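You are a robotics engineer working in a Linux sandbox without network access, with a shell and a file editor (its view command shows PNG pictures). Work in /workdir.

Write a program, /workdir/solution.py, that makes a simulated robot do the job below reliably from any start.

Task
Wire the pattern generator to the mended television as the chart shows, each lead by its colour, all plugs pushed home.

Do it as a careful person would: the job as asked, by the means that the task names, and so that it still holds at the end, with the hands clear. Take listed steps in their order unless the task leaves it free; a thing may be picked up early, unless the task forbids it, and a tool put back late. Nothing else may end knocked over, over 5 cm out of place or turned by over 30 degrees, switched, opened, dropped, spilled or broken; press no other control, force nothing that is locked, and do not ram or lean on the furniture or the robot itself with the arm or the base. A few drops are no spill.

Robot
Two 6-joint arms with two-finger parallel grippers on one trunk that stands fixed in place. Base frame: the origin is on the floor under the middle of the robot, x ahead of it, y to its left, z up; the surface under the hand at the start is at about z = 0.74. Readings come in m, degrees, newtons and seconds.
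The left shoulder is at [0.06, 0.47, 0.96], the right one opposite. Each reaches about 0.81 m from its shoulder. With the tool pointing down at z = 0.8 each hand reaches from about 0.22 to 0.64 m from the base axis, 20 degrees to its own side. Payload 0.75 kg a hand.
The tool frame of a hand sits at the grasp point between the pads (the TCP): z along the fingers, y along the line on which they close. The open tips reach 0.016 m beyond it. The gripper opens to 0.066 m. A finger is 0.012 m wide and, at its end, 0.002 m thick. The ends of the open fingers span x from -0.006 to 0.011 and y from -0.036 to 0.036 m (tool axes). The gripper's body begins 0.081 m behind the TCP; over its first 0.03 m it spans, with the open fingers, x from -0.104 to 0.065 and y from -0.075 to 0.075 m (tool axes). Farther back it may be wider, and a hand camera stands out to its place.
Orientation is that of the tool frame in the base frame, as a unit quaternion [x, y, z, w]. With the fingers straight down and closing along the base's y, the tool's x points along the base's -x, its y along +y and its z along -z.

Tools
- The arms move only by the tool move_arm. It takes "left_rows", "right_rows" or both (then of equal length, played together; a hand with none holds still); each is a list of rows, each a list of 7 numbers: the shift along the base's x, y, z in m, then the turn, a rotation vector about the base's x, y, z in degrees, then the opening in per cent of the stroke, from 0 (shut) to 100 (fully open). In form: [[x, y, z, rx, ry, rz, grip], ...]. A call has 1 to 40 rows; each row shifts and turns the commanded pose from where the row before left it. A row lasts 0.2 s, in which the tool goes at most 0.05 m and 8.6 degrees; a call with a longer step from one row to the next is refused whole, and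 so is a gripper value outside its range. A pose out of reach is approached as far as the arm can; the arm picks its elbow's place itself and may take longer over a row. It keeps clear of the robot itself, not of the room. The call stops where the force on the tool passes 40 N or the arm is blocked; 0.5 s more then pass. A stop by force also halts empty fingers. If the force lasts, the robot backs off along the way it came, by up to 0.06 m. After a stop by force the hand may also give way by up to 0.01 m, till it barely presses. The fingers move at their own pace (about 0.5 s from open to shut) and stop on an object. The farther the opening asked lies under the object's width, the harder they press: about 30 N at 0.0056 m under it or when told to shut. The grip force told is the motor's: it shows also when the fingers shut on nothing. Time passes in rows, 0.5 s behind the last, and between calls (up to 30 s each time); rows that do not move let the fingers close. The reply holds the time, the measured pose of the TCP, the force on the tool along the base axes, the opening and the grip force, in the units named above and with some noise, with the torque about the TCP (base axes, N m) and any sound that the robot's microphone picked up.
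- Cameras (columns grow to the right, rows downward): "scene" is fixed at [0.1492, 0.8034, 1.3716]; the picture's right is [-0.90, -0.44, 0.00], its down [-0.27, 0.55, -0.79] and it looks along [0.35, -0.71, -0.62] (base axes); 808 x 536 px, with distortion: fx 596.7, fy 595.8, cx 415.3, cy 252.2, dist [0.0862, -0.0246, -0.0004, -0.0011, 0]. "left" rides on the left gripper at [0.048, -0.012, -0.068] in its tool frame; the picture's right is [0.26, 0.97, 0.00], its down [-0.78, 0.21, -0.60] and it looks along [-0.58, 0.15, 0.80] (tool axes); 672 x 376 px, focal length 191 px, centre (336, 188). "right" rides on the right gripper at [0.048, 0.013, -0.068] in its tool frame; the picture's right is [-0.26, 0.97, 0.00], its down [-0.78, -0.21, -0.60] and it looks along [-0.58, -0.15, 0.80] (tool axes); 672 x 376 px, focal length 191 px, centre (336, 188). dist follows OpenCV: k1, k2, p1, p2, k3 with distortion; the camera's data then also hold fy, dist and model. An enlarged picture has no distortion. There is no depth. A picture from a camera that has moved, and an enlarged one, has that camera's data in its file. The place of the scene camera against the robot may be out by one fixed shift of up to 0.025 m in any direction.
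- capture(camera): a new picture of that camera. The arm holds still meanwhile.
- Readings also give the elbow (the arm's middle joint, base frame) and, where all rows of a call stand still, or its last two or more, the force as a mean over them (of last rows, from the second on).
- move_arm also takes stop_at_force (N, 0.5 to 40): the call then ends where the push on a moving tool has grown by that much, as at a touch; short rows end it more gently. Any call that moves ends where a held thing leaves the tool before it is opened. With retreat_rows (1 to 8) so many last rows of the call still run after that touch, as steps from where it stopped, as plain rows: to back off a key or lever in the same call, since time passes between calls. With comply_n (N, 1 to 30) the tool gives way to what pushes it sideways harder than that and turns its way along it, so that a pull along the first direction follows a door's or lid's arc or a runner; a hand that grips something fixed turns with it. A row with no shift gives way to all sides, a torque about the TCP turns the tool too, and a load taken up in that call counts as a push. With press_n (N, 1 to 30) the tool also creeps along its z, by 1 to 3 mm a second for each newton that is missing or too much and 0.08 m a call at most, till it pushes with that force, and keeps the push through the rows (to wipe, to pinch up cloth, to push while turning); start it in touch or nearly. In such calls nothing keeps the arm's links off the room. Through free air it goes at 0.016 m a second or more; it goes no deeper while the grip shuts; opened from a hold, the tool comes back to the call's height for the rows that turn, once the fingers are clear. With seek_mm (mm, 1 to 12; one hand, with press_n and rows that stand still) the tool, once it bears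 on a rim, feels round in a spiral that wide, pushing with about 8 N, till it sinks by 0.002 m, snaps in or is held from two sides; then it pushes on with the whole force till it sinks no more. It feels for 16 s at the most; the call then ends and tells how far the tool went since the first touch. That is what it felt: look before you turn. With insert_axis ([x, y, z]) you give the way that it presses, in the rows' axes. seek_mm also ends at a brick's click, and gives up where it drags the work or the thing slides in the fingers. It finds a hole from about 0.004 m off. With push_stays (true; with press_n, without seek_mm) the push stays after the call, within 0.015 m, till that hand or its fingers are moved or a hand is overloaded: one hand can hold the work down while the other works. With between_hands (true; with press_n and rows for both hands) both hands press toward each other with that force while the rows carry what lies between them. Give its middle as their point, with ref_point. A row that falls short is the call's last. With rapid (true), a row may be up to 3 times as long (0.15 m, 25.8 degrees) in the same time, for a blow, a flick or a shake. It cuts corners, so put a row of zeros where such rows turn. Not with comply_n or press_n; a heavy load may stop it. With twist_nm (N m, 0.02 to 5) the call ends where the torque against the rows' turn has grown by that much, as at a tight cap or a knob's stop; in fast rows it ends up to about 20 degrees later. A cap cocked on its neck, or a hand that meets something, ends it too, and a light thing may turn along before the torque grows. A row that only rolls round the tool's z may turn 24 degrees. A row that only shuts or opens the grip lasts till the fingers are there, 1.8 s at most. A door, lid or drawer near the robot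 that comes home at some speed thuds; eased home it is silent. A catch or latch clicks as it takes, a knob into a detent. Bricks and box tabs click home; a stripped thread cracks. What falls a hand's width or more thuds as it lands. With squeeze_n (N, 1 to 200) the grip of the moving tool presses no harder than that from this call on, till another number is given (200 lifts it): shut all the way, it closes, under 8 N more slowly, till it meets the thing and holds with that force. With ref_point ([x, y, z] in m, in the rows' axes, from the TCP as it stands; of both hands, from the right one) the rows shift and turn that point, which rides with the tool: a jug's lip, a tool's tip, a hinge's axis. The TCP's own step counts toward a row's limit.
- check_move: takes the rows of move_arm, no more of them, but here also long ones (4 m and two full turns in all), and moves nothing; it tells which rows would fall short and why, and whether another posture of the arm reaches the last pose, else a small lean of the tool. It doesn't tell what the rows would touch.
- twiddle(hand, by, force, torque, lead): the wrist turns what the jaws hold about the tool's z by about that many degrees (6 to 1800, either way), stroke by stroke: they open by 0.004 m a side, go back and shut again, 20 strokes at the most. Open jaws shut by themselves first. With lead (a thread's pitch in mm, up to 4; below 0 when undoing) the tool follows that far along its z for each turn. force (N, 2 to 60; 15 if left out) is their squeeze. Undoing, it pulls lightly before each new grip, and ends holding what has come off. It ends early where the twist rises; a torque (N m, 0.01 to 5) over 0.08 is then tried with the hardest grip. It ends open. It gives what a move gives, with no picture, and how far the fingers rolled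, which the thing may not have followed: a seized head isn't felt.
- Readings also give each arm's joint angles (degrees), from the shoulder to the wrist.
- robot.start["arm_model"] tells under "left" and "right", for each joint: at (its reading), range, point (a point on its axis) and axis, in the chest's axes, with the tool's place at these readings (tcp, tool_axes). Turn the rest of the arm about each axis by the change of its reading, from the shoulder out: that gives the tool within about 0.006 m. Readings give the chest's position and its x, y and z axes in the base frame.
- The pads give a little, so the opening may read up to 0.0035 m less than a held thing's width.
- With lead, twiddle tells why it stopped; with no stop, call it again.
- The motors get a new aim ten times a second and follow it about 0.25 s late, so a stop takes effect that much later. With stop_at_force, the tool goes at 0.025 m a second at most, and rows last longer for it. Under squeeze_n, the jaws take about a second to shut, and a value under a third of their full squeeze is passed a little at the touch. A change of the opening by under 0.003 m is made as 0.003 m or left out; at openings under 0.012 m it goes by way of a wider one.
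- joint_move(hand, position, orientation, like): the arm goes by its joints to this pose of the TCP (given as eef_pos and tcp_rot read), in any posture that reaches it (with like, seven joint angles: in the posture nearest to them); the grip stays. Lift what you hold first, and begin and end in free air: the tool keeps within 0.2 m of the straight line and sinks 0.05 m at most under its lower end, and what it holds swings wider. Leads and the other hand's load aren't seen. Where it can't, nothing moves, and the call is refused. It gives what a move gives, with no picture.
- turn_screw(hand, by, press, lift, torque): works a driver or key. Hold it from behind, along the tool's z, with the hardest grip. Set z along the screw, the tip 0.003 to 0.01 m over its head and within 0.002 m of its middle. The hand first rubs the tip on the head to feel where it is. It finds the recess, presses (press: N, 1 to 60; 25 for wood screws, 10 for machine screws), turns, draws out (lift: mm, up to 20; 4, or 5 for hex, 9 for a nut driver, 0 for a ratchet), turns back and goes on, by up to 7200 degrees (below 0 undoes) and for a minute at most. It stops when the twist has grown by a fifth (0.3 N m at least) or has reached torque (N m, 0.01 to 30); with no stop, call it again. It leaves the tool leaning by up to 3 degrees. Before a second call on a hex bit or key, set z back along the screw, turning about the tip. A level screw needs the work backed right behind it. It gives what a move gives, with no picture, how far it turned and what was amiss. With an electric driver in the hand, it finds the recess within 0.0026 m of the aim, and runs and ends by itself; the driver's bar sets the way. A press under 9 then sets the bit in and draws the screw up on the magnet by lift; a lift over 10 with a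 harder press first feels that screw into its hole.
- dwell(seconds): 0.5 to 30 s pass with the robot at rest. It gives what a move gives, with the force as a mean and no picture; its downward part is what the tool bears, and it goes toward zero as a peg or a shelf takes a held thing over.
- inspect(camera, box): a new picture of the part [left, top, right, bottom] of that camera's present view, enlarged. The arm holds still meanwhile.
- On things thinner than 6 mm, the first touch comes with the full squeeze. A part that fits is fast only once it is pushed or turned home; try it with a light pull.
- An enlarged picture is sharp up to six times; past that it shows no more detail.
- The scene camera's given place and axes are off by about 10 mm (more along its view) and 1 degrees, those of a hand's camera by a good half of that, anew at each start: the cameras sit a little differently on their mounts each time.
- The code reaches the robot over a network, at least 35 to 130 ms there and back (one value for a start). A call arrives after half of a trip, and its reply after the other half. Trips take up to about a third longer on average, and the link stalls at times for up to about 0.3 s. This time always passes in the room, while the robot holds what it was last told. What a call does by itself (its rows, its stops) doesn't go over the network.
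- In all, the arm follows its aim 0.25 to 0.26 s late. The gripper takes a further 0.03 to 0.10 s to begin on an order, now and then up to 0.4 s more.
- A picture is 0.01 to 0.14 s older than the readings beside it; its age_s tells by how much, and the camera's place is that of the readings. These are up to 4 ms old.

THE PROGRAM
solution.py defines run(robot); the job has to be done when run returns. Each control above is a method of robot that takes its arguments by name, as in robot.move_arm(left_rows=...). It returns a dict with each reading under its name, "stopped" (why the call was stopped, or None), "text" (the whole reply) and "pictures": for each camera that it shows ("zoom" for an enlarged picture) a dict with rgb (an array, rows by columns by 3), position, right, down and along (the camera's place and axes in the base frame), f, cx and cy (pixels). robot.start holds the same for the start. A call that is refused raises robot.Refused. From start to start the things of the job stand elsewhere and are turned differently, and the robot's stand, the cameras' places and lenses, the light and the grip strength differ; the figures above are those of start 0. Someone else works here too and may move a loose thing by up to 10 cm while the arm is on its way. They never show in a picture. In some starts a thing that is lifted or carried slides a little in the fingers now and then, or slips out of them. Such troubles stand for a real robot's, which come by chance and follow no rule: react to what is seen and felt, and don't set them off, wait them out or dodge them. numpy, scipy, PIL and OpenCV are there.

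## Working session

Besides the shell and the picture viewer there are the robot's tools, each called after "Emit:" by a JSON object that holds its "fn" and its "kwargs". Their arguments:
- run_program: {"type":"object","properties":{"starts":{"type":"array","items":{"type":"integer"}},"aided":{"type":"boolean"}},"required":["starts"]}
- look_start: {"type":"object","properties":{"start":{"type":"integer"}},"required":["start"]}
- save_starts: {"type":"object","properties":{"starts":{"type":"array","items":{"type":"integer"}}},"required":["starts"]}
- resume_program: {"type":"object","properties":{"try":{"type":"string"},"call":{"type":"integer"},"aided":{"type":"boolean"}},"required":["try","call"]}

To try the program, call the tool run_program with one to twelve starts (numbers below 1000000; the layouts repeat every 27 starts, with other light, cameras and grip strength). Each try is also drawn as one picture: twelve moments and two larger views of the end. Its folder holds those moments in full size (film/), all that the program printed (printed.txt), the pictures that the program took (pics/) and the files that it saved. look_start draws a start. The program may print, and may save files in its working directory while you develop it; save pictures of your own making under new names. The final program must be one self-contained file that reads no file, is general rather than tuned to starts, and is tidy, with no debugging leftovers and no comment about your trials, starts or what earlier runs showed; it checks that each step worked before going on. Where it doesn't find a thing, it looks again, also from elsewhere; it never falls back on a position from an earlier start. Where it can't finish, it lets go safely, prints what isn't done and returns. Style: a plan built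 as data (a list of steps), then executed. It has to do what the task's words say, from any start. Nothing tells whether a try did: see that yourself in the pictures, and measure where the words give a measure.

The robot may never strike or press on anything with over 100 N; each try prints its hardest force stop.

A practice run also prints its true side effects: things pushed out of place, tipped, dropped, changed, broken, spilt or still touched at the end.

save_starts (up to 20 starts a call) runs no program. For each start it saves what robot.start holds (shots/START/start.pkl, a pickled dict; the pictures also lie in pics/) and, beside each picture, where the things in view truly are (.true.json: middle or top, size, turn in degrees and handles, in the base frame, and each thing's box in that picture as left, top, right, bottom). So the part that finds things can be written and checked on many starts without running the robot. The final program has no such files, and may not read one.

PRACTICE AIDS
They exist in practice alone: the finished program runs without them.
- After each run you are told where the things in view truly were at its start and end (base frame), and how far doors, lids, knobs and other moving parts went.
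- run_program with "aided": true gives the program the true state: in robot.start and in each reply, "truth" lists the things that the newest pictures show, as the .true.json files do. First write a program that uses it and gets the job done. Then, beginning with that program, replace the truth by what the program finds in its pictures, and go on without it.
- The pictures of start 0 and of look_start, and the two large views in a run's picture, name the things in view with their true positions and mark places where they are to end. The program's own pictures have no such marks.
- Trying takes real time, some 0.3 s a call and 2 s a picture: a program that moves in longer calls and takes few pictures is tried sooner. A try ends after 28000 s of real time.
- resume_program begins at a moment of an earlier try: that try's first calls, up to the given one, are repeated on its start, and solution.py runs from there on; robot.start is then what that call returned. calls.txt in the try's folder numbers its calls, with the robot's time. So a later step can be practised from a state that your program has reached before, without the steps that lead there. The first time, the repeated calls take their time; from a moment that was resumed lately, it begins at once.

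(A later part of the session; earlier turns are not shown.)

```bash
cd /workdir/dev; cat v_bench.py v_panel.py
```

```text
# ---------------------------------------------------------------- the bench

CHART = (("yellow", "VIDEO", "VIDEO"), ("white", "LEFT", "LEFT"), ("red", "RIGHT", "RIGHT"),
         ("black", "RF OUT", "AERIAL"))
TABLE = 0.74
OUTSIDE = np.eye(4)
OFFSET_SPREAD = np.radians([1.0, 1.2, 1.2, 3, 3, 3])
ROBOT_BASE = (OUTSIDE, np.array([-0.5, -1, 0]), np.array([0.185, 1, 0.842]))
TABLE_TOP = (OUTSIDE, np.array([0, -2, 0]), np.array([2, 2, TABLE]))


class Device:
    """The generator or the television: its panel, and where that stands once it is seen."""

    def __init__(self, name, side):
        self.name, self.side, self.panel = name, side, PANELS[name]
        self.pose = None
        self.moves = 0

    def boxes(self):
        if self.pose is None:
            return []
        return [(self.pose, np.array(low) / 1000, np.array(high) / 1000) for low, high in self.panel.bulk]

    def corners(self):
        half, top = self.panel.width / 2000, self.panel.top / 1000
        return np.array([(0, y, z) for y in (half, -half) for z in (0, top)])

    def marks(self):
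        return np.vstack([self.corners()] + [self.panel.socket(n)[:3, 3] for n in self.panel.sockets])


class Socket:
    """A socket that the chart names, and the colour of the lead that belongs in it."""

    def __init__(self, device, name, colour):
        self.device, self.name, self.colour = device, name, colour
        self.filled = False

    def __str__(self):
        return f"the {self.colour} lead in {self.name} of the {self.device.name}"

    @property
    def pose(self):
        return self.device.pose @ self.device.panel.socket(self.name)

    def box(self):
        return self.pose, np.array([-0.05, -0.007, -0.008]), np.array([0, 0.007, 0.007])


def standing(x, y, heading):
    return frame(rot("z", heading), (x, y, TABLE))


def levelled(pose):
    """The panel stood upright on the table, with its sockets where the pose has them."""
    middle = apply(pose, (0, 0, SOCKET_HEIGHT / 1000))
    return standing(middle[0], middle[1], heading_of(pose))


class Bench:
    """The two hands and the two devices: getting about, and knowing where things stand."""

    def __init__(self, robot):
        self.hands = {side: Hand(robot, side) for side in ("left", "right")}
        self.devices = {"generator": Device("generator", "left"),
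                        "television": Device("television", "right")}
        self.sockets = [Socket(device, name, colour) for colour, *names in CHART
                        for device, name in zip(self.devices.values(), names)]
        self.sightings = []

    # -- getting about

    def other(self, hand):
        return self.hands["right" if hand.side == "left" else "left"]

    def boxes(self):
        return ([ROBOT_BASE] + [box for device in self.devices.values() for box in device.boxes()]
                + [socket.box() for socket in self.sockets if socket.filled])

    def room(self, hand, path, width, extra=()):
        """Least distance of the arm from everything but the table, along these angles."""
        balls = np.vstack([arm_balls(hand, q, width, extra) for q in path])
        other = self.other(hand)
        theirs = arm_balls(other, other.q, other.width)
        apart = np.linalg.norm(balls[:, None, :3] - theirs[:, :3], axis=-1) - balls[:, 3:] - theirs[:, 3]
        return min(room_left(balls, self.boxes()), apart.min() - 0.02)

    def route(self, hand, goal, extra=(), margin=0.015):
        """A clear path of angles to the pose, or None."""
        end = hand.arm.solve(goal)
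        if end is None:
            return None
        width, begin = max(hand.width, hand.opening), hand.pose

        def clear(path):
            balls = np.vstack([arm_balls(hand, q, width, extra) for q in path])
            return min(self.room(hand, path, width, extra), room_left(balls, [TABLE_TOP]) - 0.012)

        def raised(pose, height, pull):
            x, _, z = pose[:3, 3]
            return moved_by(pose, (pull * (0.37 - x), 0, max(0, TABLE + height - z)))

        need = min(margin, clear([hand.q]) - 0.002, clear([end]) - 0.002)
        stride = 0.02 if len(extra) else ROW_SHIFT
        best, most = None, min(need, 0.004) - 0.002
        for height, pull in [(0, 0)] + [(h, p) for h in (0.08, 0.12, 0.17, 0.26) for p in (0, 0.5, 1)]:
            out = hand.line(raised(begin, height, pull)) if height else [hand.q]
            back = hand.line(raised(goal, height, pull), end) if height else []
            if out is None or back is None:
                continue
            back = back[::-1] + [end]
            path = (out if height else []) + hand.swing(out[-1], back[0], stride) + back[1:]
            left = clear(path)
            if left >= need:
                return path
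            if left > most:
                best, most = path, left
        return best

    def go(self, hand, goal, extra=(), margin=0.015):
        path = self.route(hand, goal, extra, margin)
        if path is None:
            raise Trouble(f"no clear way for the {hand.side} hand")
        if not hand.follow(path):
            raise Trouble(f"the {hand.side} hand was stopped on its way")

    def can_stand(self, hand, pose, width, margin):
        q = hand.arm.solve(pose)
        return q is not None and self.room(hand, [q], width) >= margin

    def park(self, hand):
        goal = reaching((0.31, hand.sign * 0.5, TABLE + 0.2), hand.sign * 60, 10)
        if np.linalg.norm(hand.pose[:3, 3] - goal[:3, 3]) > 0.05:
            self.go(hand, goal)

    # -- the hand's camera

    def learn_mount(self, hand):
        """Find where the camera sits, from its view of the open fingers over the table."""
        hand.opening = STROKE
        best = None
        for x, y, heading in ((0.33, 0.36, 90), (0.36, 0.44, 70), (0.31, 0.26, 100)):
            self.go(hand, reaching((x, hand.sign * y, TABLE + 0.14), hand.sign * heading, 10))
            tips = apply(hand.pose, [(0, y, TIP_Z) for y in (-STROKE / 2, STROKE / 2)])
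            fit = fit_mount(hand.side, [hand.look(), hand.look(tips, 0.026)], hand.width)
            best = fit if best is None or fit[1] > best[1] else best
            if best[1] > 0.85:
                break
        dev_log("mount", hand.side, best)  #D
        if best[1] < 0.6:
            raise Trouble(f"the {hand.side} camera doesn't show its fingers clearly")
        hand.mount = best[0]

    # -- the devices

    def match(self, hand, device, view, guess, spread):
        """The panel's pose in the camera's axes and the quality of the fit, searched round a guess."""
        margin, scales, turns = {
            "far": ((190, 80), np.exp(np.arange(-0.3, 0.31, 0.075)),
                    [(a, 0, b) for a in (-4, 0, 4) for b in range(-32, 33, 8)]),
            "near": ((44, 36), np.exp(np.arange(-0.15, 0.16, 0.05)),
                     [(a, 0, b) for a in (-3, 0, 3) for b in (-6, 0, 6)]),
            "close": ((16, 16), np.exp([-0.035, 0, 0.035]), [(0, 0, 0)])}[spread]
        found = device.panel.search(view, guess, margin, scales, turns)
        slack = 0.01 if spread == "close" else 0.05
        fits = [device.panel.refine(view, pose, slack) for score, pose in found[:2] if score > 0.3]
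        dev_log("match", device.name, spread, found[0][0], [f[1] for f in fits])  #D
        return max(fits, key=lambda fit: fit[1], default=(guess, 0.0))

    def sight(self, hand, device, spread, guess=None):
        """Look at a panel. Gives the view and the panel's pose in its axes, or None."""
        guess = device.pose if guess is None else guess
        if spread == "far":
            view = hand.look()
            rough, quality = self.match(hand, device, view, inv(hand.camera()) @ guess, spread)
            if quality < 0.45:
                return None
            guess, spread = hand.camera() @ rough, "near"
        view = hand.look(apply(guess, device.corners()), 0.03 if spread == "near" else 0.01)
        seen, quality = self.match(hand, device, view, inv(hand.camera()) @ guess, spread)
        upright = (hand.camera() @ seen)[2, 2] > np.cos(np.radians(12))
        return (view, seen) if quality > 0.68 and upright else None

    def find(self, hand, device):
        """Search for a device from several places."""
        ahead = standing(0.5, 0.08 if device.side == "left" else -0.21, 0)
        guess = ahead if device.pose is None else device.pose
        for x, aside, height in ((0.34, 0, 0.22), (0.32, 0.09, 0.24), (0.32, -0.09, 0.24), (0.29, 0, 0.2)):
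            y = hand.sign * max(0.0, hand.sign * (guess[1, 3] + aside))
            post = reaching((x, y, TABLE + height), 0, 48)
            if not self.can_stand(hand, post, hand.width, 0.02):
                continue
            self.go(hand, post)
            sighted = self.sight(hand, device, "far", moved_by(guess, (0, aside, 0)))
            if sighted:
                device.pose = levelled(hand.camera() @ sighted[1])
                device.moves += 1
                return sighted
        raise Trouble(f"the {device.name} is not to be seen")

    def record(self, hand, device, sighted):
        view, seen = sighted
        marks = device.marks()
        marks = marks[view.inside(view.project(apply(seen, marks)))]
        self.sightings.append((hand, view.motors, (device, device.moves), marks, apply(seen, marks), seen))
        return self.adjust()

    def adjust(self):
        """Fit the joints' offsets and the devices' places to all sightings; gives the miss."""
        hands = list(self.hands.values())
        places = {key: levelled(hand.arm.pose(motors + hand.offsets) @ hand.mount @ seen)
                  for hand, motors, key, _, _, seen in self.sightings}

        def unpack(x):
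            poses = {key: nudge(pose, np.r_[dx, dy, 0, 0, 0, spin])
                     for (key, pose), (dx, dy, spin) in zip(places.items(), x[12:].reshape(-1, 3))}
            return dict(zip(hands, x[:12].reshape(2, 6))), poses

        def misses(x):
            offsets, poses = unpack(x)
            parts = []
            for hand, motors, key, marks, points, _ in self.sightings:
                camera = hand.arm.pose(motors + offsets[hand]) @ hand.mount
                expected = apply(inv(camera) @ poses[key], marks)
                parts.append((unit(expected) - unit(points)).ravel() / 0.004)
            return np.concatenate(parts)

        start = np.r_[hands[0].offsets, hands[1].offsets, np.zeros(3 * len(places))]
        fit = least_squares(lambda x: np.r_[misses(x), x[:12] / np.tile(OFFSET_SPREAD, 2)], start, loss="soft_l1",
                            x_scale=0.01, max_nfev=15)
        offsets, poses = unpack(fit.x)
        for hand in hands:
            hand.offsets = offsets[hand]
        for (device, moves), pose in poses.items():
            if moves == device.moves:
                device.pose = pose
        miss = 0.004 * np.sqrt(np.mean(misses(fit.x) ** 2))
        dev_log("adjust", np.degrees(fit.x[:12]), miss, {k[0].name: p for k, p in poses.items()})  #D
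        return miss

    def telling(self, hand, device, q):
        """What a view of the panel in this posture tells of the offsets and the two devices."""
        pose, _, J = hand.arm.spread(q)
        eye = (pose @ hand.mount)[:3, 3]
        column = 6 + 3 * list(self.devices).index(device.name)
        rows = []
        for mark in apply(device.pose, device.corners()):
            shift = np.zeros((3, 12))
            shift[:, :6] = J[:3] + np.cross(J[3:].T, mark - pose[:3, 3]).T
            shift[:, column:column + 3] = -np.c_[np.eye(3)[:, :2], np.cross([0, 0, 1], mark - device.pose[:3, 3])]
            ray = mark - eye
            rows.append((shift - np.outer(unit(ray), unit(ray) @ shift)) / np.linalg.norm(ray) / 0.004)
        rows = np.vstack(rows)
        return rows.T @ rows

    def viewpoints(self, hand):
        """Postures, far apart, in which the hand's camera has a whole panel in view."""
        chance, found = np.random.default_rng(1), []
        visible = past_fingers(hand.mount, hand.opening)
        known = [device for device in self.devices.values() if device.pose is not None]
        for k in range(2500):
            device = known[k % len(known)]
            x, y, z, heading, tilt, roll = chance.uniform([-0.24, -0.2, 0.07, -60, 15, -25],
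                                                          [-0.06, 0.2, 0.26, 100, 55, 25])
            post = device.pose @ reaching((x, y, z), hand.sign * heading, tilt, roll)
            marks = apply(inv(post @ hand.mount) @ device.pose, device.marks())
            facing = -apply(inv(device.pose) @ post, hand.mount[:3, 3])[0] / np.linalg.norm(marks, axis=1).mean()
            if facing < 0.42 or not (hand.lens.inside(hand.lens.project(marks), 14) & visible(marks)).all():
                continue
            q = hand.arm.solve(post)
            if q is not None and q[4] > 0.45 and self.room(hand, [q], hand.opening) > 0.025:
                found.append((device, post, self.telling(hand, device, q)))
        return found

    def learn_arm(self, hand, wanted=7):
        """Find how far the joints' readings are out, by viewing the panels in many postures."""
        known = np.diag(1 / np.r_[OFFSET_SPREAD, [0.1] * 6] ** 2)
        hand.opening = 0.04
        posts, count = self.viewpoints(hand), 0
        for _ in range(min(2 * wanted, len(posts))):
            gains = [np.linalg.slogdet(known + told)[1] for _, _, told in posts]
            device, post, told = posts.pop(int(np.argmax(gains)))
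            path = self.route(hand, post, margin=0.025)
            if path is None or not hand.follow(path):
                continue
            sighted = self.sight(hand, device, "near") or self.sight(hand, device, "far")
            if sighted:
                off = np.linalg.norm((hand.camera() @ sighted[1] - device.pose)[:2, 3])
                device.moves += off > (0.05 if count < 2 else 0.02)
                self.record(hand, device, sighted)
                known, count = known + told, count + 1
            if count == wanted:
                break
        if count < 3:
            raise Trouble(f"the {hand.side} camera got too few views of the panels")
# ---------------------------------------------------------------- socket panels

PAINT = {"yellow": (200, 170, 30), "white": (205, 205, 205), "red": (180, 45, 40),
         "black": (35, 35, 38), "grey": (110, 110, 122)}
DISC, SOCKET_HEIGHT = 9.68, 55


class Panel:
    """The face of a device. Its axes: x into the face, y to the left, z up; sizes in mm."""

    def __init__(self, size, rim, ground, ink, sockets, patches, words, bulk):
        self.width, self.top = size
        self.sockets, self.patches, self.bulk = sockets, patches, bulk
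        half, (depth, low, high) = self.width / 2, rim
        parts = [self._line((half, low), (half, high), 14, depth),
                 self._line((-half, low), (-half, high), 14, depth),
                 self._line((half, low), (-half, low), 20, depth),
                 self._line((half, high), (-half, high), 30, depth)]
        for y, _ in sockets.values():
            angle = np.linspace(0, 2 * np.pi, 28, endpoint=False)
            spoke = np.stack([0 * angle, np.cos(angle), np.sin(angle)], 1)
            parts.append((([0, y, SOCKET_HEIGHT] + DISC * spoke) / 1000, np.cross(spoke, [1, 0, 0])))
        for y0, y1, z0, z1, _ in patches:
            count = int((y0 - y1) / 3)
            parts += [self._line((y0, z0), (y1, z0), count), self._line((y0, z1), (y1, z1), count),
                      self._line((y0, z0), (y0, z1), 5), self._line((y1, z0), (y1, z1), 5)]
        self.outline = joined(parts)
        self.template = self._draw(ground, ink, words)

    @staticmethod
    def _line(a, b, count, depth=0):
        return segment(np.r_[depth, a] / 1000, np.r_[depth, b] / 1000, count)

    def _draw(self, ground, ink, words):
        """The face as seen from the front, one pixel to the millimetre."""
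        def at(y, z):
            return round(4 * (self.width / 2 - y)), round(4 * (self.top - z))

        face = np.full((4 * self.top, 4 * self.width, 3), ground, np.uint8)
        for y0, y1, z0, z1, paint in self.patches:
            cv2.rectangle(face, at(y0, z0), at(y1, z1), paint, -1)
        for y0, y1, z0, z1 in words:
            cv2.rectangle(face, at(y0, z0), at(y1, z1), (ground + ink) // 2 * np.ones(3), -1)
        for y, colour in self.sockets.values():
            cv2.circle(face, at(y, SOCKET_HEIGHT), round(4 * DISC), PAINT[colour], -1)
            cv2.circle(face, at(y, SOCKET_HEIGHT), 10, (25, 25, 25), -1)
        return cv2.resize(face, (self.width, self.top), interpolation=cv2.INTER_AREA)

    def socket(self, name):
        """Frame of a socket's mouth in the panel's axes."""
        return frame(origin=np.array([0, self.sockets[name][0], SOCKET_HEIGHT]) / 1000)

    @staticmethod
    def _detail(image):
        image = image.astype(np.float32)
        tone = np.sqrt(cv2.GaussianBlur(image, (0, 0), 0.8) + 4)
        tone = cv2.transform(tone, np.eye(3) - 0.2)
        return tone - cv2.GaussianBlur(tone, (0, 0), 7)

    def search(self, view, guess, margin, scales, turns):
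        """Likely poses of the face in the camera's axes, by matching its look, best first."""
        small = cv2.resize(self.template, None, fx=0.5, fy=0.5, interpolation=cv2.INTER_AREA)
        template = self._detail(small)[1:-1, 1:-1]
        whole = (template ** 2).sum()
        shape = (self.top // 2 + margin[1], self.width // 2 + margin[0])
        grid = np.array([[0, 0, 0], [-2, 0, self.width / 2 + margin[0] - 1],
                         [0, -2, self.top + margin[1] - 1], [0, 0, 1000]]) / 1000
        middle = frame(origin=(0, 0, SOCKET_HEIGHT / 1000))
        blur = max(0.3, 0.0007 * view.f / np.linalg.norm(guess[:3, 3]))
        smooth = cv2.GaussianBlur(view.image, (0, 0), blur)
        matches = []
        for angles in turns:
            for scale in scales:
                pose = guess @ middle @ frame(rot("xyz", angles))
                pose[:3, 3] *= scale
                pose = pose @ inv(middle)
                image, seen = view.flat((pose @ grid)[:3], shape, smooth)
                detail = self._detail(image) * cv2.erode(seen, np.ones((3, 3)))[..., None]
                fit = cv2.matchTemplate(detail, template, cv2.TM_CCORR)
                power = cv2.boxFilter(np.einsum("ijk,ijk->ij", detail, detail), -1, template.shape[1::-1],
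                                      anchor=(0, 0), normalize=False)[:fit.shape[0], :fit.shape[1]]
                _, score, _, (col, row) = cv2.minMaxLoc(fit / np.sqrt((power + 0.05 * whole) * whole))
                shift = np.array([0, margin[0] - 2 * (col - 1), margin[1] - 2 * (row - 1)]) / 1000
                matches.append((score, pose @ frame(origin=shift)))
        return sorted(matches, key=lambda m: -m[0])

    def refine(self, view, guess, slack=0.05):
        """Pose of the face fitted to its edges, and the share of them that were met."""
        middle = frame(origin=(0, 0, SOCKET_HEIGHT / 1000))

        def pose(x):
            return nudge(guess @ middle, x) @ inv(middle)

        def outline(x):
            T = pose(x)
            return apply(T, self.outline[0]), self.outline[1] @ T[:3, :3].T

        per_mm = 0.001 * view.f / np.linalg.norm((guess @ middle)[:3, 3])
        reaches = np.maximum(np.array([3, 2.5, 2, 1.5, 1, 0.6, 0.5]) * per_mm, 2)
        spread = np.array([0.01, 0.01, 0.01, slack, slack, slack])
        x, met = fit_outline([view], outline, np.zeros(6), lambda x: x / spread, reaches, view.visible)
        return pose(x), np.nansum(met) / max(np.isfinite(met).sum(), 0.6 * met.size)


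BARS = ((190, 175, 40), (40, 170, 175), (50, 150, 55), (165, 60, 165), (170, 50, 50), (50, 55, 170))
PANELS = {
    "generator": Panel(
        size=(220, 95), rim=(0.0, 0.0, 95.1), ground=175, ink=35,
        sockets={"VIDEO": (75, "yellow"), "LEFT": (40, "white"), "RIGHT": (5, "red"),
                 "RF OUT": (-40, "black"), "SYNC": (-80, "grey")},
        patches=[(89.4 - 7.56 * k, 81.84 - 7.56 * k, 9.55, 26.55, paint)
                 for k, paint in enumerate(BARS)],
        words=[(89, 60, 70, 77), (51, 27, 70, 77), (19, -10, 70, 77), (-26, -55, 70, 76),
               (-67, -93, 70, 77), (28, -95, 14, 22)],
        bulk=[((0, -110, 0), (152, 110, 96))]),
    "television": Panel(
        size=(218, 89), rim=(0.4, 1.3, 88.8), ground=45, ink=205,
        sockets={"AERIAL": (85, "black"), "VIDEO": (40, "yellow"), "LEFT": (5, "white"),
                 "RIGHT": (-30, "red"), "PHONES": (-80, "grey")},
        patches=[(0.15, -96.8, 6.2, 32.85, (175, 175, 175))],
        words=[(100, 71, 69, 75), (55, 26, 69, 76), (17, -7, 69, 76), (-15, -44, 69, 76),
               (-64, -95, 69, 75), (92, 45, 16, 24)],
        bulk=[((0, -109, 0), (90, 109, 88)), ((35, -90, 0), (272, 90, 185)),
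              ((90, -132, 0), (272, 132, 244))]),
}
```

```bash
cd /workdir/dev; cat v_job.py
```

```text
# ---------------------------------------------------------------- holds

CABLE = 0.0044
HOVER = 0.07
UP = np.array([0, 0, 1.0])


class Hold:
    """A way to take a lying plug: the fingers' frame in the plug's axes, with the tips this high."""

    def __init__(self, shape, tilt, roll, back, raised=0.0, heading=0):
        at_axis = reaching((-back, 0, 0), heading, tilt, roll)
        tips = grid_of([-TIP_HALF, TIP_HALF], np.array([-1, 1]) * (shape.radius + TIP_THICK), [0])
        bite = (shape.radius - raised + (tips @ at_axis[2, :3]).min()) / -at_axis[2, 2]
        self.frame = at_axis @ frame(origin=(0, 0, bite - TIP_Z))
        self.back, self.raised, self.roll, self.bite = back, raised, roll, bite
        self.up = rot("z", heading) @ rot("x", roll) @ UP
        self.firm = is_firm(shape, inv(self.frame), 0.0029)
        if self.firm:
            self.cost = abs(tilt - 30) / 15 + abs(roll) / 8 + 150 * abs(back - shape.middle - 0.002)
        else:
            self.cost = 10 + 1500 * max(0, 0.0045 - bite) + abs(roll) / 20 + heading / 360

    def over(self, plug, height):
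        return plug @ frame(origin=height * self.up) @ self.frame


def squared(held):
    """The held plug's frame, turned about its own axis to stand square to the fingers."""
    ahead = held[:3, 0]
    up = unit(np.cross(ahead, [0, -np.sign(ahead[0]), 0]))
    return frame(np.stack([ahead, np.cross(up, ahead), up], 1), held[:3, 3])


def is_firm(shape, held, least_bite=0.002):
    """Whether a plug that lies so in the fingers can be pushed into a socket."""
    ahead, tip = held[:3, 0], held[:3, 3]
    if ahead[0] < 0.5:
        return False
    back = tip[0] / ahead[0]
    bite = TIP_Z - (tip - back * ahead)[2]
    return bool(19 < np.degrees(np.arcsin(ahead[2])) < 42 and abs(ahead[1]) < 0.12 and bite > least_bite
                and abs(back - shape.middle - 0.001) < 0.009)


def holds_for(shape, raised):
    """All holds that are worth a thought, with the fingertips this far over the plug's underside."""
    backs = shape.middle + np.array([0.002, -0.003, 0.006])
    holds = [Hold(shape, tilt, roll, back, raised)
             for tilt in (30, 25, 35, 21) for roll in (0, 5, -5, 10, -10) for back in backs]
    holds += [Hold(shape, tilt, roll, back, raised, heading)
              for tilt in (0, 10, 20) for roll in (0, 8, -8, 16, -16, 24, -24, 32, -32)
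              for back in shape.middle + np.array([0, -0.007, 0.007]) for heading in (0, 180)]
    return [hold for hold in holds if hold.bite > 0.0009]


class Plug:
    """A plug that lies on the table, and what was last seen round it."""

    def __init__(self, colour, pose):
        self.colour, self.shape, self.pose = colour, SHAPES[colour], pose
        self.table = self.clutter = None

    @property
    def centre(self):
        return self.shape.centre(self.pose)

    def crowding(self, pose, along, across):
        """How much of other leads lies at the worst of these points beside a plug at the pose."""
        if self.table is None:
            return 0.0
        points = apply(pose, grid_of(along, np.r_[across, -across], [0]))
        return float(View.sample(self.clutter, self.table.pixels(points)).max())

    def opening_for(self, hold):
        """The widest opening at which the fingers come down on no other lead, or None."""
        along = -hold.back + np.arange(-0.007, 0.0071, 0.002)
        radius, widest = self.shape.radius, 0.0045 if abs(hold.roll) < 12 else 0.0033
        if self.centre[2] - radius + hold.raised > TABLE + CABLE - 0.0012:
            return 2 * (radius + widest) if self.crowding(self.pose, along, np.array([0.0])) < 0.5 else None
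        for spare in (widest, 0.0026):
            if self.crowding(self.pose, along, np.arange(radius + 0.0015, radius + spare + 0.0032, 0.001)) < 0.5:
                return 2 * (radius + spare)
        return None


# ---------------------------------------------------------------- the job

SURVEY = ((0.31, 0.30, 0.19, 0, 24), (0.33, 0.05, 0.19, 0, 24), (0.37, 0.27, 0.19, 0, 25), (0.35, 0.10, 0.17, 90, 25),
          (0.27, 0.14, 0.19, 0, 22), (0.35, 0.30, 0.17, 90, 25), (0.39, 0.0, 0.13, 0, 28), (0.39, 0.16, 0.13, 0, 28))


class Job(Bench):
    """Finding, taking and plugging in the leads."""

    def __init__(self, robot):
        super().__init__(robot)
        self.loose = []
        self.holds = {shape: sorted(holds_for(shape, 0) + holds_for(shape, CABLE), key=lambda hold: hold.cost)
                      for shape in (PHONO, COAX)}

    def use(self, hand):
        self.park(self.other(hand))
        return hand

    # -- finding plugs

    def lacking(self, colour):
        return (sum(socket.colour == colour and not socket.filled for socket in self.sockets)
                - sum(plug.colour == colour for plug in self.loose))

    def table_map(self, hand, view, middle, half):
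        return TableMap(view, hand.camera(view), middle, half, self.boxes())

    def fit_lying(self, hand, view, shape, guess, either_way=False):
        """A lying plug's pose, found round the guess, and the quality of the fit."""
        camera = hand.camera(view)
        tries = grid_of(np.arange(-6, 6.1, 2) / 1000, np.arange(-3, 3.1, 1) / 1000, [-0.003, 0, 0.004], [0],
                        np.radians([-8, -4, 0, 4, 8]))
        spread = np.array([0.01, 0.01, 0.005, 0.05, 0.2])
        seen, quality = max((shape.fit(view, inv(camera) @ pose, spread, tries)
                             for pose in [guess, shape.reversed(guess)][:1 + either_way]), key=lambda fit: fit[1])
        dev_log("plugfit", "black" if shape is COAX else "red", seen, quality)  #D
        return shape.lying(camera @ seen), quality

    def confirm(self, hand, colour, guess):
        """Look closely at what seems to be a plug. Gives it, or None."""
        shape = SHAPES[colour]
        view = hand.look(shape.centre(guess)[None], 0.042)
        table = self.table_map(hand, view, shape.centre(guess), (0.08, 0.08))
        near = [pose for _, pose in table.plugs(colour) if np.linalg.norm(shape.centre(pose) - shape.centre(guess)) < 0.02]
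        pose, quality = self.fit_lying(hand, view, shape, (near or [guess])[0], either_way=True)
        if quality < 0.66 or abs(shape.centre(pose)[2] - TABLE - 0.008) > 0.016:
            return None
        plug = Plug(colour, pose)
        plug.table, plug.clutter = table, table.clutter(colour, pose)
        dev_log("clutter", colour, table.image, plug.clutter)  #D
        return plug

    def survey(self, colours=tuple(SHAPES), near=(0.35, 0.3)):
        """Look over the table from one place after another till all loose plugs are known."""
        posts = [(rank // 2, hand, reaching((x, y if hand.sign > 0 else -0.15 - y, TABLE + z), hand.sign * heading, tilt))
                 for rank, (x, y, z, heading, tilt) in enumerate(SURVEY) for hand in self.hands.values()]
        refuted = []
        for _, hand, post in sorted(posts, key=lambda p: (p[0], np.linalg.norm(p[2][:2, 3] - near))):
            if not any(self.lacking(colour) > 0 for colour in colours):
                return
            self.use(hand).opening = STROKE
            path = self.route(hand, post) if self.can_stand(hand, post, STROKE, 0.012) else None
            if path is None or not hand.follow(path):
                continue
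            table = self.table_map(hand, hand.look(), (0.39, post[1, 3]), (0.21, 0.3))
            for colour in colours:
                for score, pose in table.plugs(colour):
                    centre = SHAPES[colour].centre(pose)
                    known = [plug.centre for plug in self.loose if plug.colour == colour]
                    known += [spot for name, spot, best in refuted if name == colour and score < best + 0.05]
                    if score < 0.68 or self.lacking(colour) <= 0 or any(np.linalg.norm(centre - k) < 0.03 for k in known):
                        continue
                    plug = self.confirm(hand, colour, pose)
                    dev_log("survey", colour, score, centre, plug is not None)  #D
                    if plug:
                        plug.table = None
                        self.loose.append(plug)
                    else:
                        refuted.append((colour, centre, score))

    def look_again(self, hand, plug):
        """Find the plug anew from above, where it is now. True if it is there."""
        twins = [other.centre for other in self.loose if other.colour == plug.colour and other is not plug]
        table = self.table_map(hand, hand.look(), plug.centre, (0.16, 0.16))
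        for score, pose in table.plugs(plug.colour)[:3]:
            centre = plug.shape.centre(pose)
            if score < 0.55 or any(np.linalg.norm(centre - t) < np.linalg.norm(centre - plug.centre) for t in twins):
                continue
            found = self.confirm(hand, plug.colour, pose)
            if found:
                break
        else:
            found = self.confirm(hand, plug.colour, plug.pose)
        if found:
            plug.pose, plug.table, plug.clutter = found.pose, found.table, found.clutter
            plug.around = table, table.clutter(plug.colour, plug.pose)
        return bool(found)

    # -- choosing how to take a plug

    def clearance(self, hand, poses, width, boxes, start=None):
        """Least room of the arm at these poses, which follow each other, or -1 if out of reach."""
        balls = hand_balls(width)
        least = np.inf
        for pose in poses:
            placed = np.c_[apply(pose, balls[:, :3]), balls[:, 3]]
            least = min(least, room_left(placed, boxes), room_left(placed[:len(BODY_BALLS)], [TABLE_TOP]))
            if least < 0:
                return least
        for pose in poses:
            start = hand.arm.solve(pose, start)
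            if start is None:
                return -1
            least = min(least, room_left(arm_balls(hand, start, width)[-4:], boxes))
        return least

    def seating(self, hand, socket, held):
        """The turn about the socket's axis at which this hand can plug in, or None."""
        shape, boxes = SHAPES[socket.colour], self.boxes()
        for spin in (0, 8, -8, 16, -16, 24, -24, 32, -32):
            poses = [socket.pose @ frame(rot("x", spin), shift) @ inv(held)
                     for shift in ((shape.pin + 0.002, 0, 0), (-0.03, 0, 0.006), (-0.07, 0, 0.07))]
            if self.clearance(hand, poses, 0.026, boxes) > 0.005 and hand.arm.solve(poses[0])[2] > np.radians(32):
                return spin
        return None

    def choose_hold(self, plug, socket, boxes=None, pose=None, firm_only=False):
        """The best (cost, hand, hold, opening) for taking the plug, or None."""
        boxes = self.boxes() if boxes is None else boxes
        best, seats = None, {}
        for hold in self.holds[plug.shape]:
            if best and hold.cost >= best[0] or firm_only and not hold.firm:
                break
            opening = plug.opening_for(hold) if pose is None else 2 * plug.shape.radius + 0.009
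            if opening is None:
                continue
            for hand in self.hands.values():
                cost = hold.cost + 0.6 * (hand.side != socket.device.side) + 150 * (2 * plug.shape.radius + 0.009 - opening)
                if best and cost >= best[0]:
                    continue
                at = plug.pose if pose is None else pose
                room = self.clearance(hand, [hold.over(at, h) for h in (0, 0.025, 0.05, HOVER)], opening, boxes)
                if room < 0.005:
                    continue
                if hold.firm:
                    key = hand, round(hold.frame[2, 0] ** 2 + hold.frame[1, 0] ** 2, 2)
                    if key not in seats:
                        seats[key] = self.seating(hand, socket, squared(inv(hold.frame)))
                    cost += 15 if seats[key] is None else abs(seats[key]) / 30
                cost += 150 * max(0, 0.014 - room)
                if best is None or cost < best[0]:
                    best = cost, hand, hold, opening
        return best

    def plug_for(self, socket):
        """Of a lead's loose ends, the one on the side of the socket's device."""
        ends = [plug for plug in self.loose if plug.colour == socket.colour]
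        return max(ends, key=lambda plug: plug.centre[1] * self.hands[socket.device.side].sign, default=None)

    def next_socket(self, sockets):
        """The socket to see to next, and whether its plug has to be put aside for now."""
        pairs = [(socket, self.plug_for(socket)) for socket in sockets if self.plug_for(socket)]
        if not pairs:
            return sockets[0], False
        between = np.mean([socket.pose[:3, 3] for socket in self.sockets], 0)
        crowded = self.boxes() + [socket.box() for socket in sockets]

        def cost(socket, plug, boxes):
            return (self.choose_hold(plug, socket, boxes, plug.pose) or [40])[0]

        now = {socket: cost(socket, plug, self.boxes()) for socket, plug in pairs}
        pressed = [(socket, plug) for socket, plug in pairs
                   if cost(socket, plug, [box for box in crowded if not np.allclose(box[0], socket.pose)]) > now[socket] + 1]
        pairs.sort(key=lambda pair: (now[pair[0]] >= 40, pair not in pressed,
                                     np.linalg.norm((pair[1].centre - between) * [1.5, 1, 0])))
        for socket, _ in pairs:
            if now[socket] < 40 and all(cost(other, plug, self.boxes() + [socket.box()]) < now[other] + 2
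                                        for other, plug in pressed if other is not socket):
                return socket, False
            if (socket, _) == (pressed or pairs)[-1] and now[pairs[0][0]] >= 10:
                break
        return pairs[0][0], bool(pressed)

    # -- taking and laying down

    def in_hand(self, hand, shape, guess, face=None):
        """Where the plug lies in the fingers, or None where it isn't there."""
        view = hand.look(apply(hand.pose @ guess, [(0, 0, 0), (-shape.length, 0, 0)]), 0.009)
        spread = np.array([0.01, 0.002, 0.005, 0.3, 0.1])
        narrow = grid_of(np.arange(-4, 4.1, 2) / 1000, [-0.001, 0, 0.001], [-0.002, 0, 0.002],
                         np.radians([-5, 0, 5]), np.radians([-3, 0, 3]))
        wide = grid_of(np.arange(-16, 16.1, 2) / 1000, [0], [-0.004, 0, 0.004], np.radians(np.arange(-40, 41, 8)),
                       np.radians([-5, 0, 5]))
        best = None
        for tries in (narrow, wide):
            fit = shape.fit(view, inv(hand.mount) @ guess, spread, tries, face)
            best = fit if best is None or fit[1] > best[1] else best
            if best[1] > 0.78:
                break
        dev_log("plugfit", "black" if shape is COAX else "red", *best)  #D
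        return squared(hand.mount @ best[0]) if best[1] > 0.58 else None

    def get_over(self, plug, socket):
        """Bring a hand over the plug and see it from there. Gives the hand, hold and opening."""
        hand, hovering = None, False
        plug.table = None
        for _ in range(5):
            choice = self.choose_hold(plug, socket)
            if choice is None and plug.table is not None:
                plug.table = None
                choice = self.choose_hold(plug, socket)
            if choice is None:
                raise Trouble("no way to take its plug")
            _, hand, hold, opening = choice
            goal = hold.over(plug.pose, HOVER)
            way = gap(hand.pose, goal)
            if hovering and np.linalg.norm(way[:3]) < 0.03 and np.linalg.norm(way[3:]) < 0.7:
                return hand, hold, opening
            self.use(hand).opening = 0.05
            self.go(hand, goal, margin=0.01)
            hovering = self.look_again(hand, plug)
            if not hovering:
                self.loose = [other for other in self.loose if other.colour != plug.colour]
                raise Trouble("its plug is no longer where it was seen")
        raise Trouble("its plug doesn't lie still")

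    def take(self, hand, plug, hold, opening):
        """Take the plug and lift it. Gives its pose in the fingers."""
        shape = plug.shape
        hand.opening = opening
        hand.slide(hold.over(plug.pose, HOVER - 0.015))
        hand.slide(hold.over(plug.pose, 0.026), 0.015)
        view = hand.look(plug.centre[None], 0.04)
        pose, quality = self.fit_lying(hand, view, shape, plug.pose)
        if quality < 0.6:
            raise Trouble("its plug has gone from under the hand")
        plug.pose, down = pose, -pose[:3, :3] @ hold.up
        tips, spare = np.array([0, 0, TIP_Z]), opening / 2 - shape.radius
        for height in (0.019, 0.014, 0.012, 0.011, 0.011):
            hand.creep(hold.over(pose, height), tips, down)
            off = apply(inv(hold.over(pose, 0)), apply(hand.pose, tips))
            if height < 0.015 and abs(off[1]) < 0.35 * spare:
                break
        on_table = hold.raised == 0 and plug.centre[2] < TABLE + shape.radius + 0.002
        for height in (0.005, -0.0025) if on_table else (0.006, 0.002, 0, 0):
            if not hand.creep(hold.over(pose, height), tips, down):
                raise Trouble("the hand met something on its way down")
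        short = (hand.pose - hold.over(pose, 0))[:3, 3] @ -down
        if short > 0.0012:
            hand.creep(hold.over(pose, -0.002), tips, down)
            short = (hand.pose - hold.over(pose, 0))[:3, 3] @ -down
        dev_log("down", short, gap(hold.over(pose, 0), hand.pose), hand.force)  #D
        if short > hold.bite + 0.002:
            raise Trouble("the fingers don't get down beside its plug")
        hand.grip(0)
        held = inv(hold.frame)
        width = hand.width
        hand.slide(moved_by(hand.pose, -0.012 * down), 0.006)
        hand.slide(moved_by(hand.pose, -0.04 * down), 0.012)
        held = self.in_hand(hand, shape, held) if hand.width > shape.radius else None
        dev_log("taken", width, hand.width, held)  #D
        if held is None:
            raise Trouble("its plug didn't come with the fingers")
        return held

    def free_spot(self, plug, socket, hand, hold):
        """A place near the plug's own, clear of the other leads, where it can be taken firmly."""
        table, clutter = plug.around
        crowded = self.boxes() + [other.box() for other in self.sockets if other is not socket]
        shape, spots = plug.shape, []
        for along, across in grid_of(np.arange(-0.07, 0.011, 0.01), np.arange(-0.13, 0.131, 0.005)):
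            pose = plug.pose @ frame(origin=(along, across, 0))
            pose[2, 3] = TABLE + shape.radius
            body = grid_of(np.arange(-shape.length, 0.001, 0.003), np.arange(-0.018, 0.0181, 0.002), [0])
            pixels = table.pixels(apply(pose, body))
            near = np.abs(body[:, 0] + shape.middle) < 0.014
            mess = View.sample(clutter, pixels) * np.where(near, 1, 0.3)
            unseen = 1 - View.sample(table.seen, pixels).mean()
            if shape.centre(pose)[0] > min(0.27, plug.centre[0] - 0.001):
                spots.append((np.hypot(0.7 * along, across) + 0.08 * mess.max() + 0.3 * mess.mean() + 0.05 * unseen, pose))
        for _, pose in sorted(spots, key=lambda spot: spot[0]):
            way = [hold.over(pose, h) for h in (0, 0.025, 0.05)]
            straight = Hold(shape, 30, 0, shape.middle + 0.002)
            if (self.clearance(hand, way, 0.024, self.boxes()) > 0.006 and
                    any(self.clearance(h, [straight.over(pose, 0), straight.over(pose, 0.04)], 0.024, crowded) > 0.018
                        for h in self.hands.values())):
                return pose
        return plug.pose

    def lay_down(self, hand, plug, hold, held, spot):
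        shape = plug.shape
        goal = hold.over(spot, 0)
        balls = shape.balls(goal @ held)
        goal = moved_by(goal, UP * max(0, TABLE - (balls[:, 2] - balls[:, 3]).min() - 0.001))
        up = spot[:3, :3] @ hold.up
        self.go(hand, moved_by(goal, 0.045 * up), shape.balls(held), margin=0.008)
        for height in (0.02, 0.006, 0.001):
            hand.slide(moved_by(goal, height * up), 0.008)
        hand.grip(2 * shape.radius + 0.008)
        plug.pose = shape.lying(hand.pose @ held)
        plug.pose[2, 3] = TABLE + shape.radius
        hand.slide(moved_by(hand.pose, 0.055 * up), 0.012)

    # -- plugging in

    def see_device(self, hand, device, spread):
        """Set the device's place to what this hand sees now. Gives the panel in the camera's axes."""
        sighted = self.sight(hand, device, spread)
        if sighted:
            device.pose = hand.camera() @ sighted[1]
            if spread != "close":
                device.pose = levelled(device.pose)
        return sighted and sighted[1]

    def measure(self, hand, socket, held):
        """Look at the panel and the held plug. Gives the plug's pose in the fingers."""
        face = self.see_device(hand, socket.device, "close")
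        if face is None:
            raise Trouble("the panel isn't to be made out")
        held = self.in_hand(hand, SHAPES[socket.colour], held, face)
        if held is None:
            raise Trouble("the plug has slipped out of the fingers")
        dev_log("measure", inv(socket.pose) @ hand.pose @ held, held)  #D
        return held

    def plug_in(self, hand, socket, held):
        """Bring the held plug to the socket and push it home. Gives its last pose in the fingers and success."""
        shape, device = SHAPES[socket.colour], socket.device
        spin = self.seating(hand, socket, held)

        def goal(depth, up=0.0, aside=0.0):
            return socket.pose @ frame(rot("x", spin), (depth, aside, up)) @ inv(held)

        def tip():
            return apply(inv(socket.pose) @ hand.pose, held[:3, 3])

        def advance(depth, up=0.0):
            ok = hand.creep(goal(depth, up), held[:3, 3], socket.pose[:3, 0])
            dev_log("advance", depth, tip(), hand.force @ socket.pose[:3, :3])  #D
            return ok

        self.go(hand, goal(-0.07, 0.07), shape.balls(held), margin=0.01)
        if self.see_device(hand, device, "near") is None and self.see_device(hand, device, "far") is None:
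            raise Trouble("the panel isn't to be made out")
        hand.slide(goal(-0.04, 0.03), 0.015)
        hand.slide(goal(-0.026, 0.004), 0.01)
        held = self.measure(hand, socket, held)
        for attempt in range(4):
            if not is_firm(shape, held):
                return held, False
            for depth in (-0.017, -0.011, -0.0065):
                advance(depth, -0.1 * (depth + 0.005))
            held = self.measure(hand, socket, held)
            hand.owed = np.zeros(6)
            for _ in range(7):
                if tip()[0] > 0.0042 or (hand.arm.spread(hand.q)[2] @ hand.owed)[:3] @ socket.pose[:3, 0] > 0.008:
                    break
                advance(tip()[0] + (0.0028 if tip()[0] < -0.002 else 0.004))
            if tip()[0] < 0.0042:
                held = self.measure(hand, socket, held)
            if tip()[0] > 0.0015 and np.linalg.norm(tip()[1:]) < 0.004:
                hand.heard = ""
                for force in (18, 25, 30):
                    hand.send(np.zeros((12, 6)), press_n=force, insert_axis=[float(a) for a in socket.pose[:3, 0]])
                    hand.lag = np.zeros(6)
                    dev_log("push", force, tip(), hand.heard)  #D
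                    if hand.heard:
                        break
                held = self.measure(hand, socket, held)
                if tip()[0] > shape.pin - 0.0008 or hand.heard and tip()[0] > shape.pin - 0.002:
                    return held, True
            else:
                hand.lag = hand.lag + hand.owed
            hand.slide(moved_by(hand.pose, socket.pose[:3, 0] * (-0.008 - tip()[0])), 0.005)
            hand.slide(goal(-0.024, 0.006), 0.008)
            held = self.in_hand(hand, shape, held)
            if held is None:
                raise Trouble("the plug has slipped out of the fingers")
        return held, False

    def connect(self, socket, aside=False):
        """One go at a socket: its plug ends in it, or in a better place on the table."""
        if self.lacking(socket.colour) > 0:
            self.survey([socket.colour], socket.pose[:2, 3])
        plug = self.plug_for(socket)
        if plug is None:
            raise Trouble("its plug isn't to be found")
        hand, hold, opening = self.get_over(plug, socket)
        dev_log("hold", str(socket), hand.side, hold.__dict__, opening, aside)  #D
        print(socket.colour[0], socket.device.name[0], hand.side[0], round(hold.cost, 1), end=" ")  #D
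        try:
            held = self.take(hand, plug, hold, opening)
            if not aside and hand.width < 2 * plug.shape.radius and is_firm(plug.shape, held) \
                    and self.seating(hand, socket, held) is not None:
                held, home = self.plug_in(hand, socket, held)
                if home:
                    hand.grip(0.027)
                    hand.slide(moved_by(hand.pose, hand.pose[:3, :3] @ [0, 0, -0.025]), 0.008)
                    hand.slide(moved_by(hand.pose, socket.pose[:3, :3] @ [-0.02, 0, 0.04]), 0.015)
                    socket.filled = True
                    self.loose.remove(plug)
                    print("in;", end=" ")  #D
                    return
            self.lay_down(hand, plug, hold, held, self.free_spot(plug, socket, hand, hold))
            print("laid;", end=" ")  #D
        except Trouble:
            hand.grip(2 * plug.shape.radius + 0.009)
            hand.slide(moved_by(hand.pose, UP * max(0.01, TABLE + 0.08 - hand.pose[2, 3])), 0.012)
            raise
        finally:
            socket.device.pose = levelled(socket.device.pose)
```

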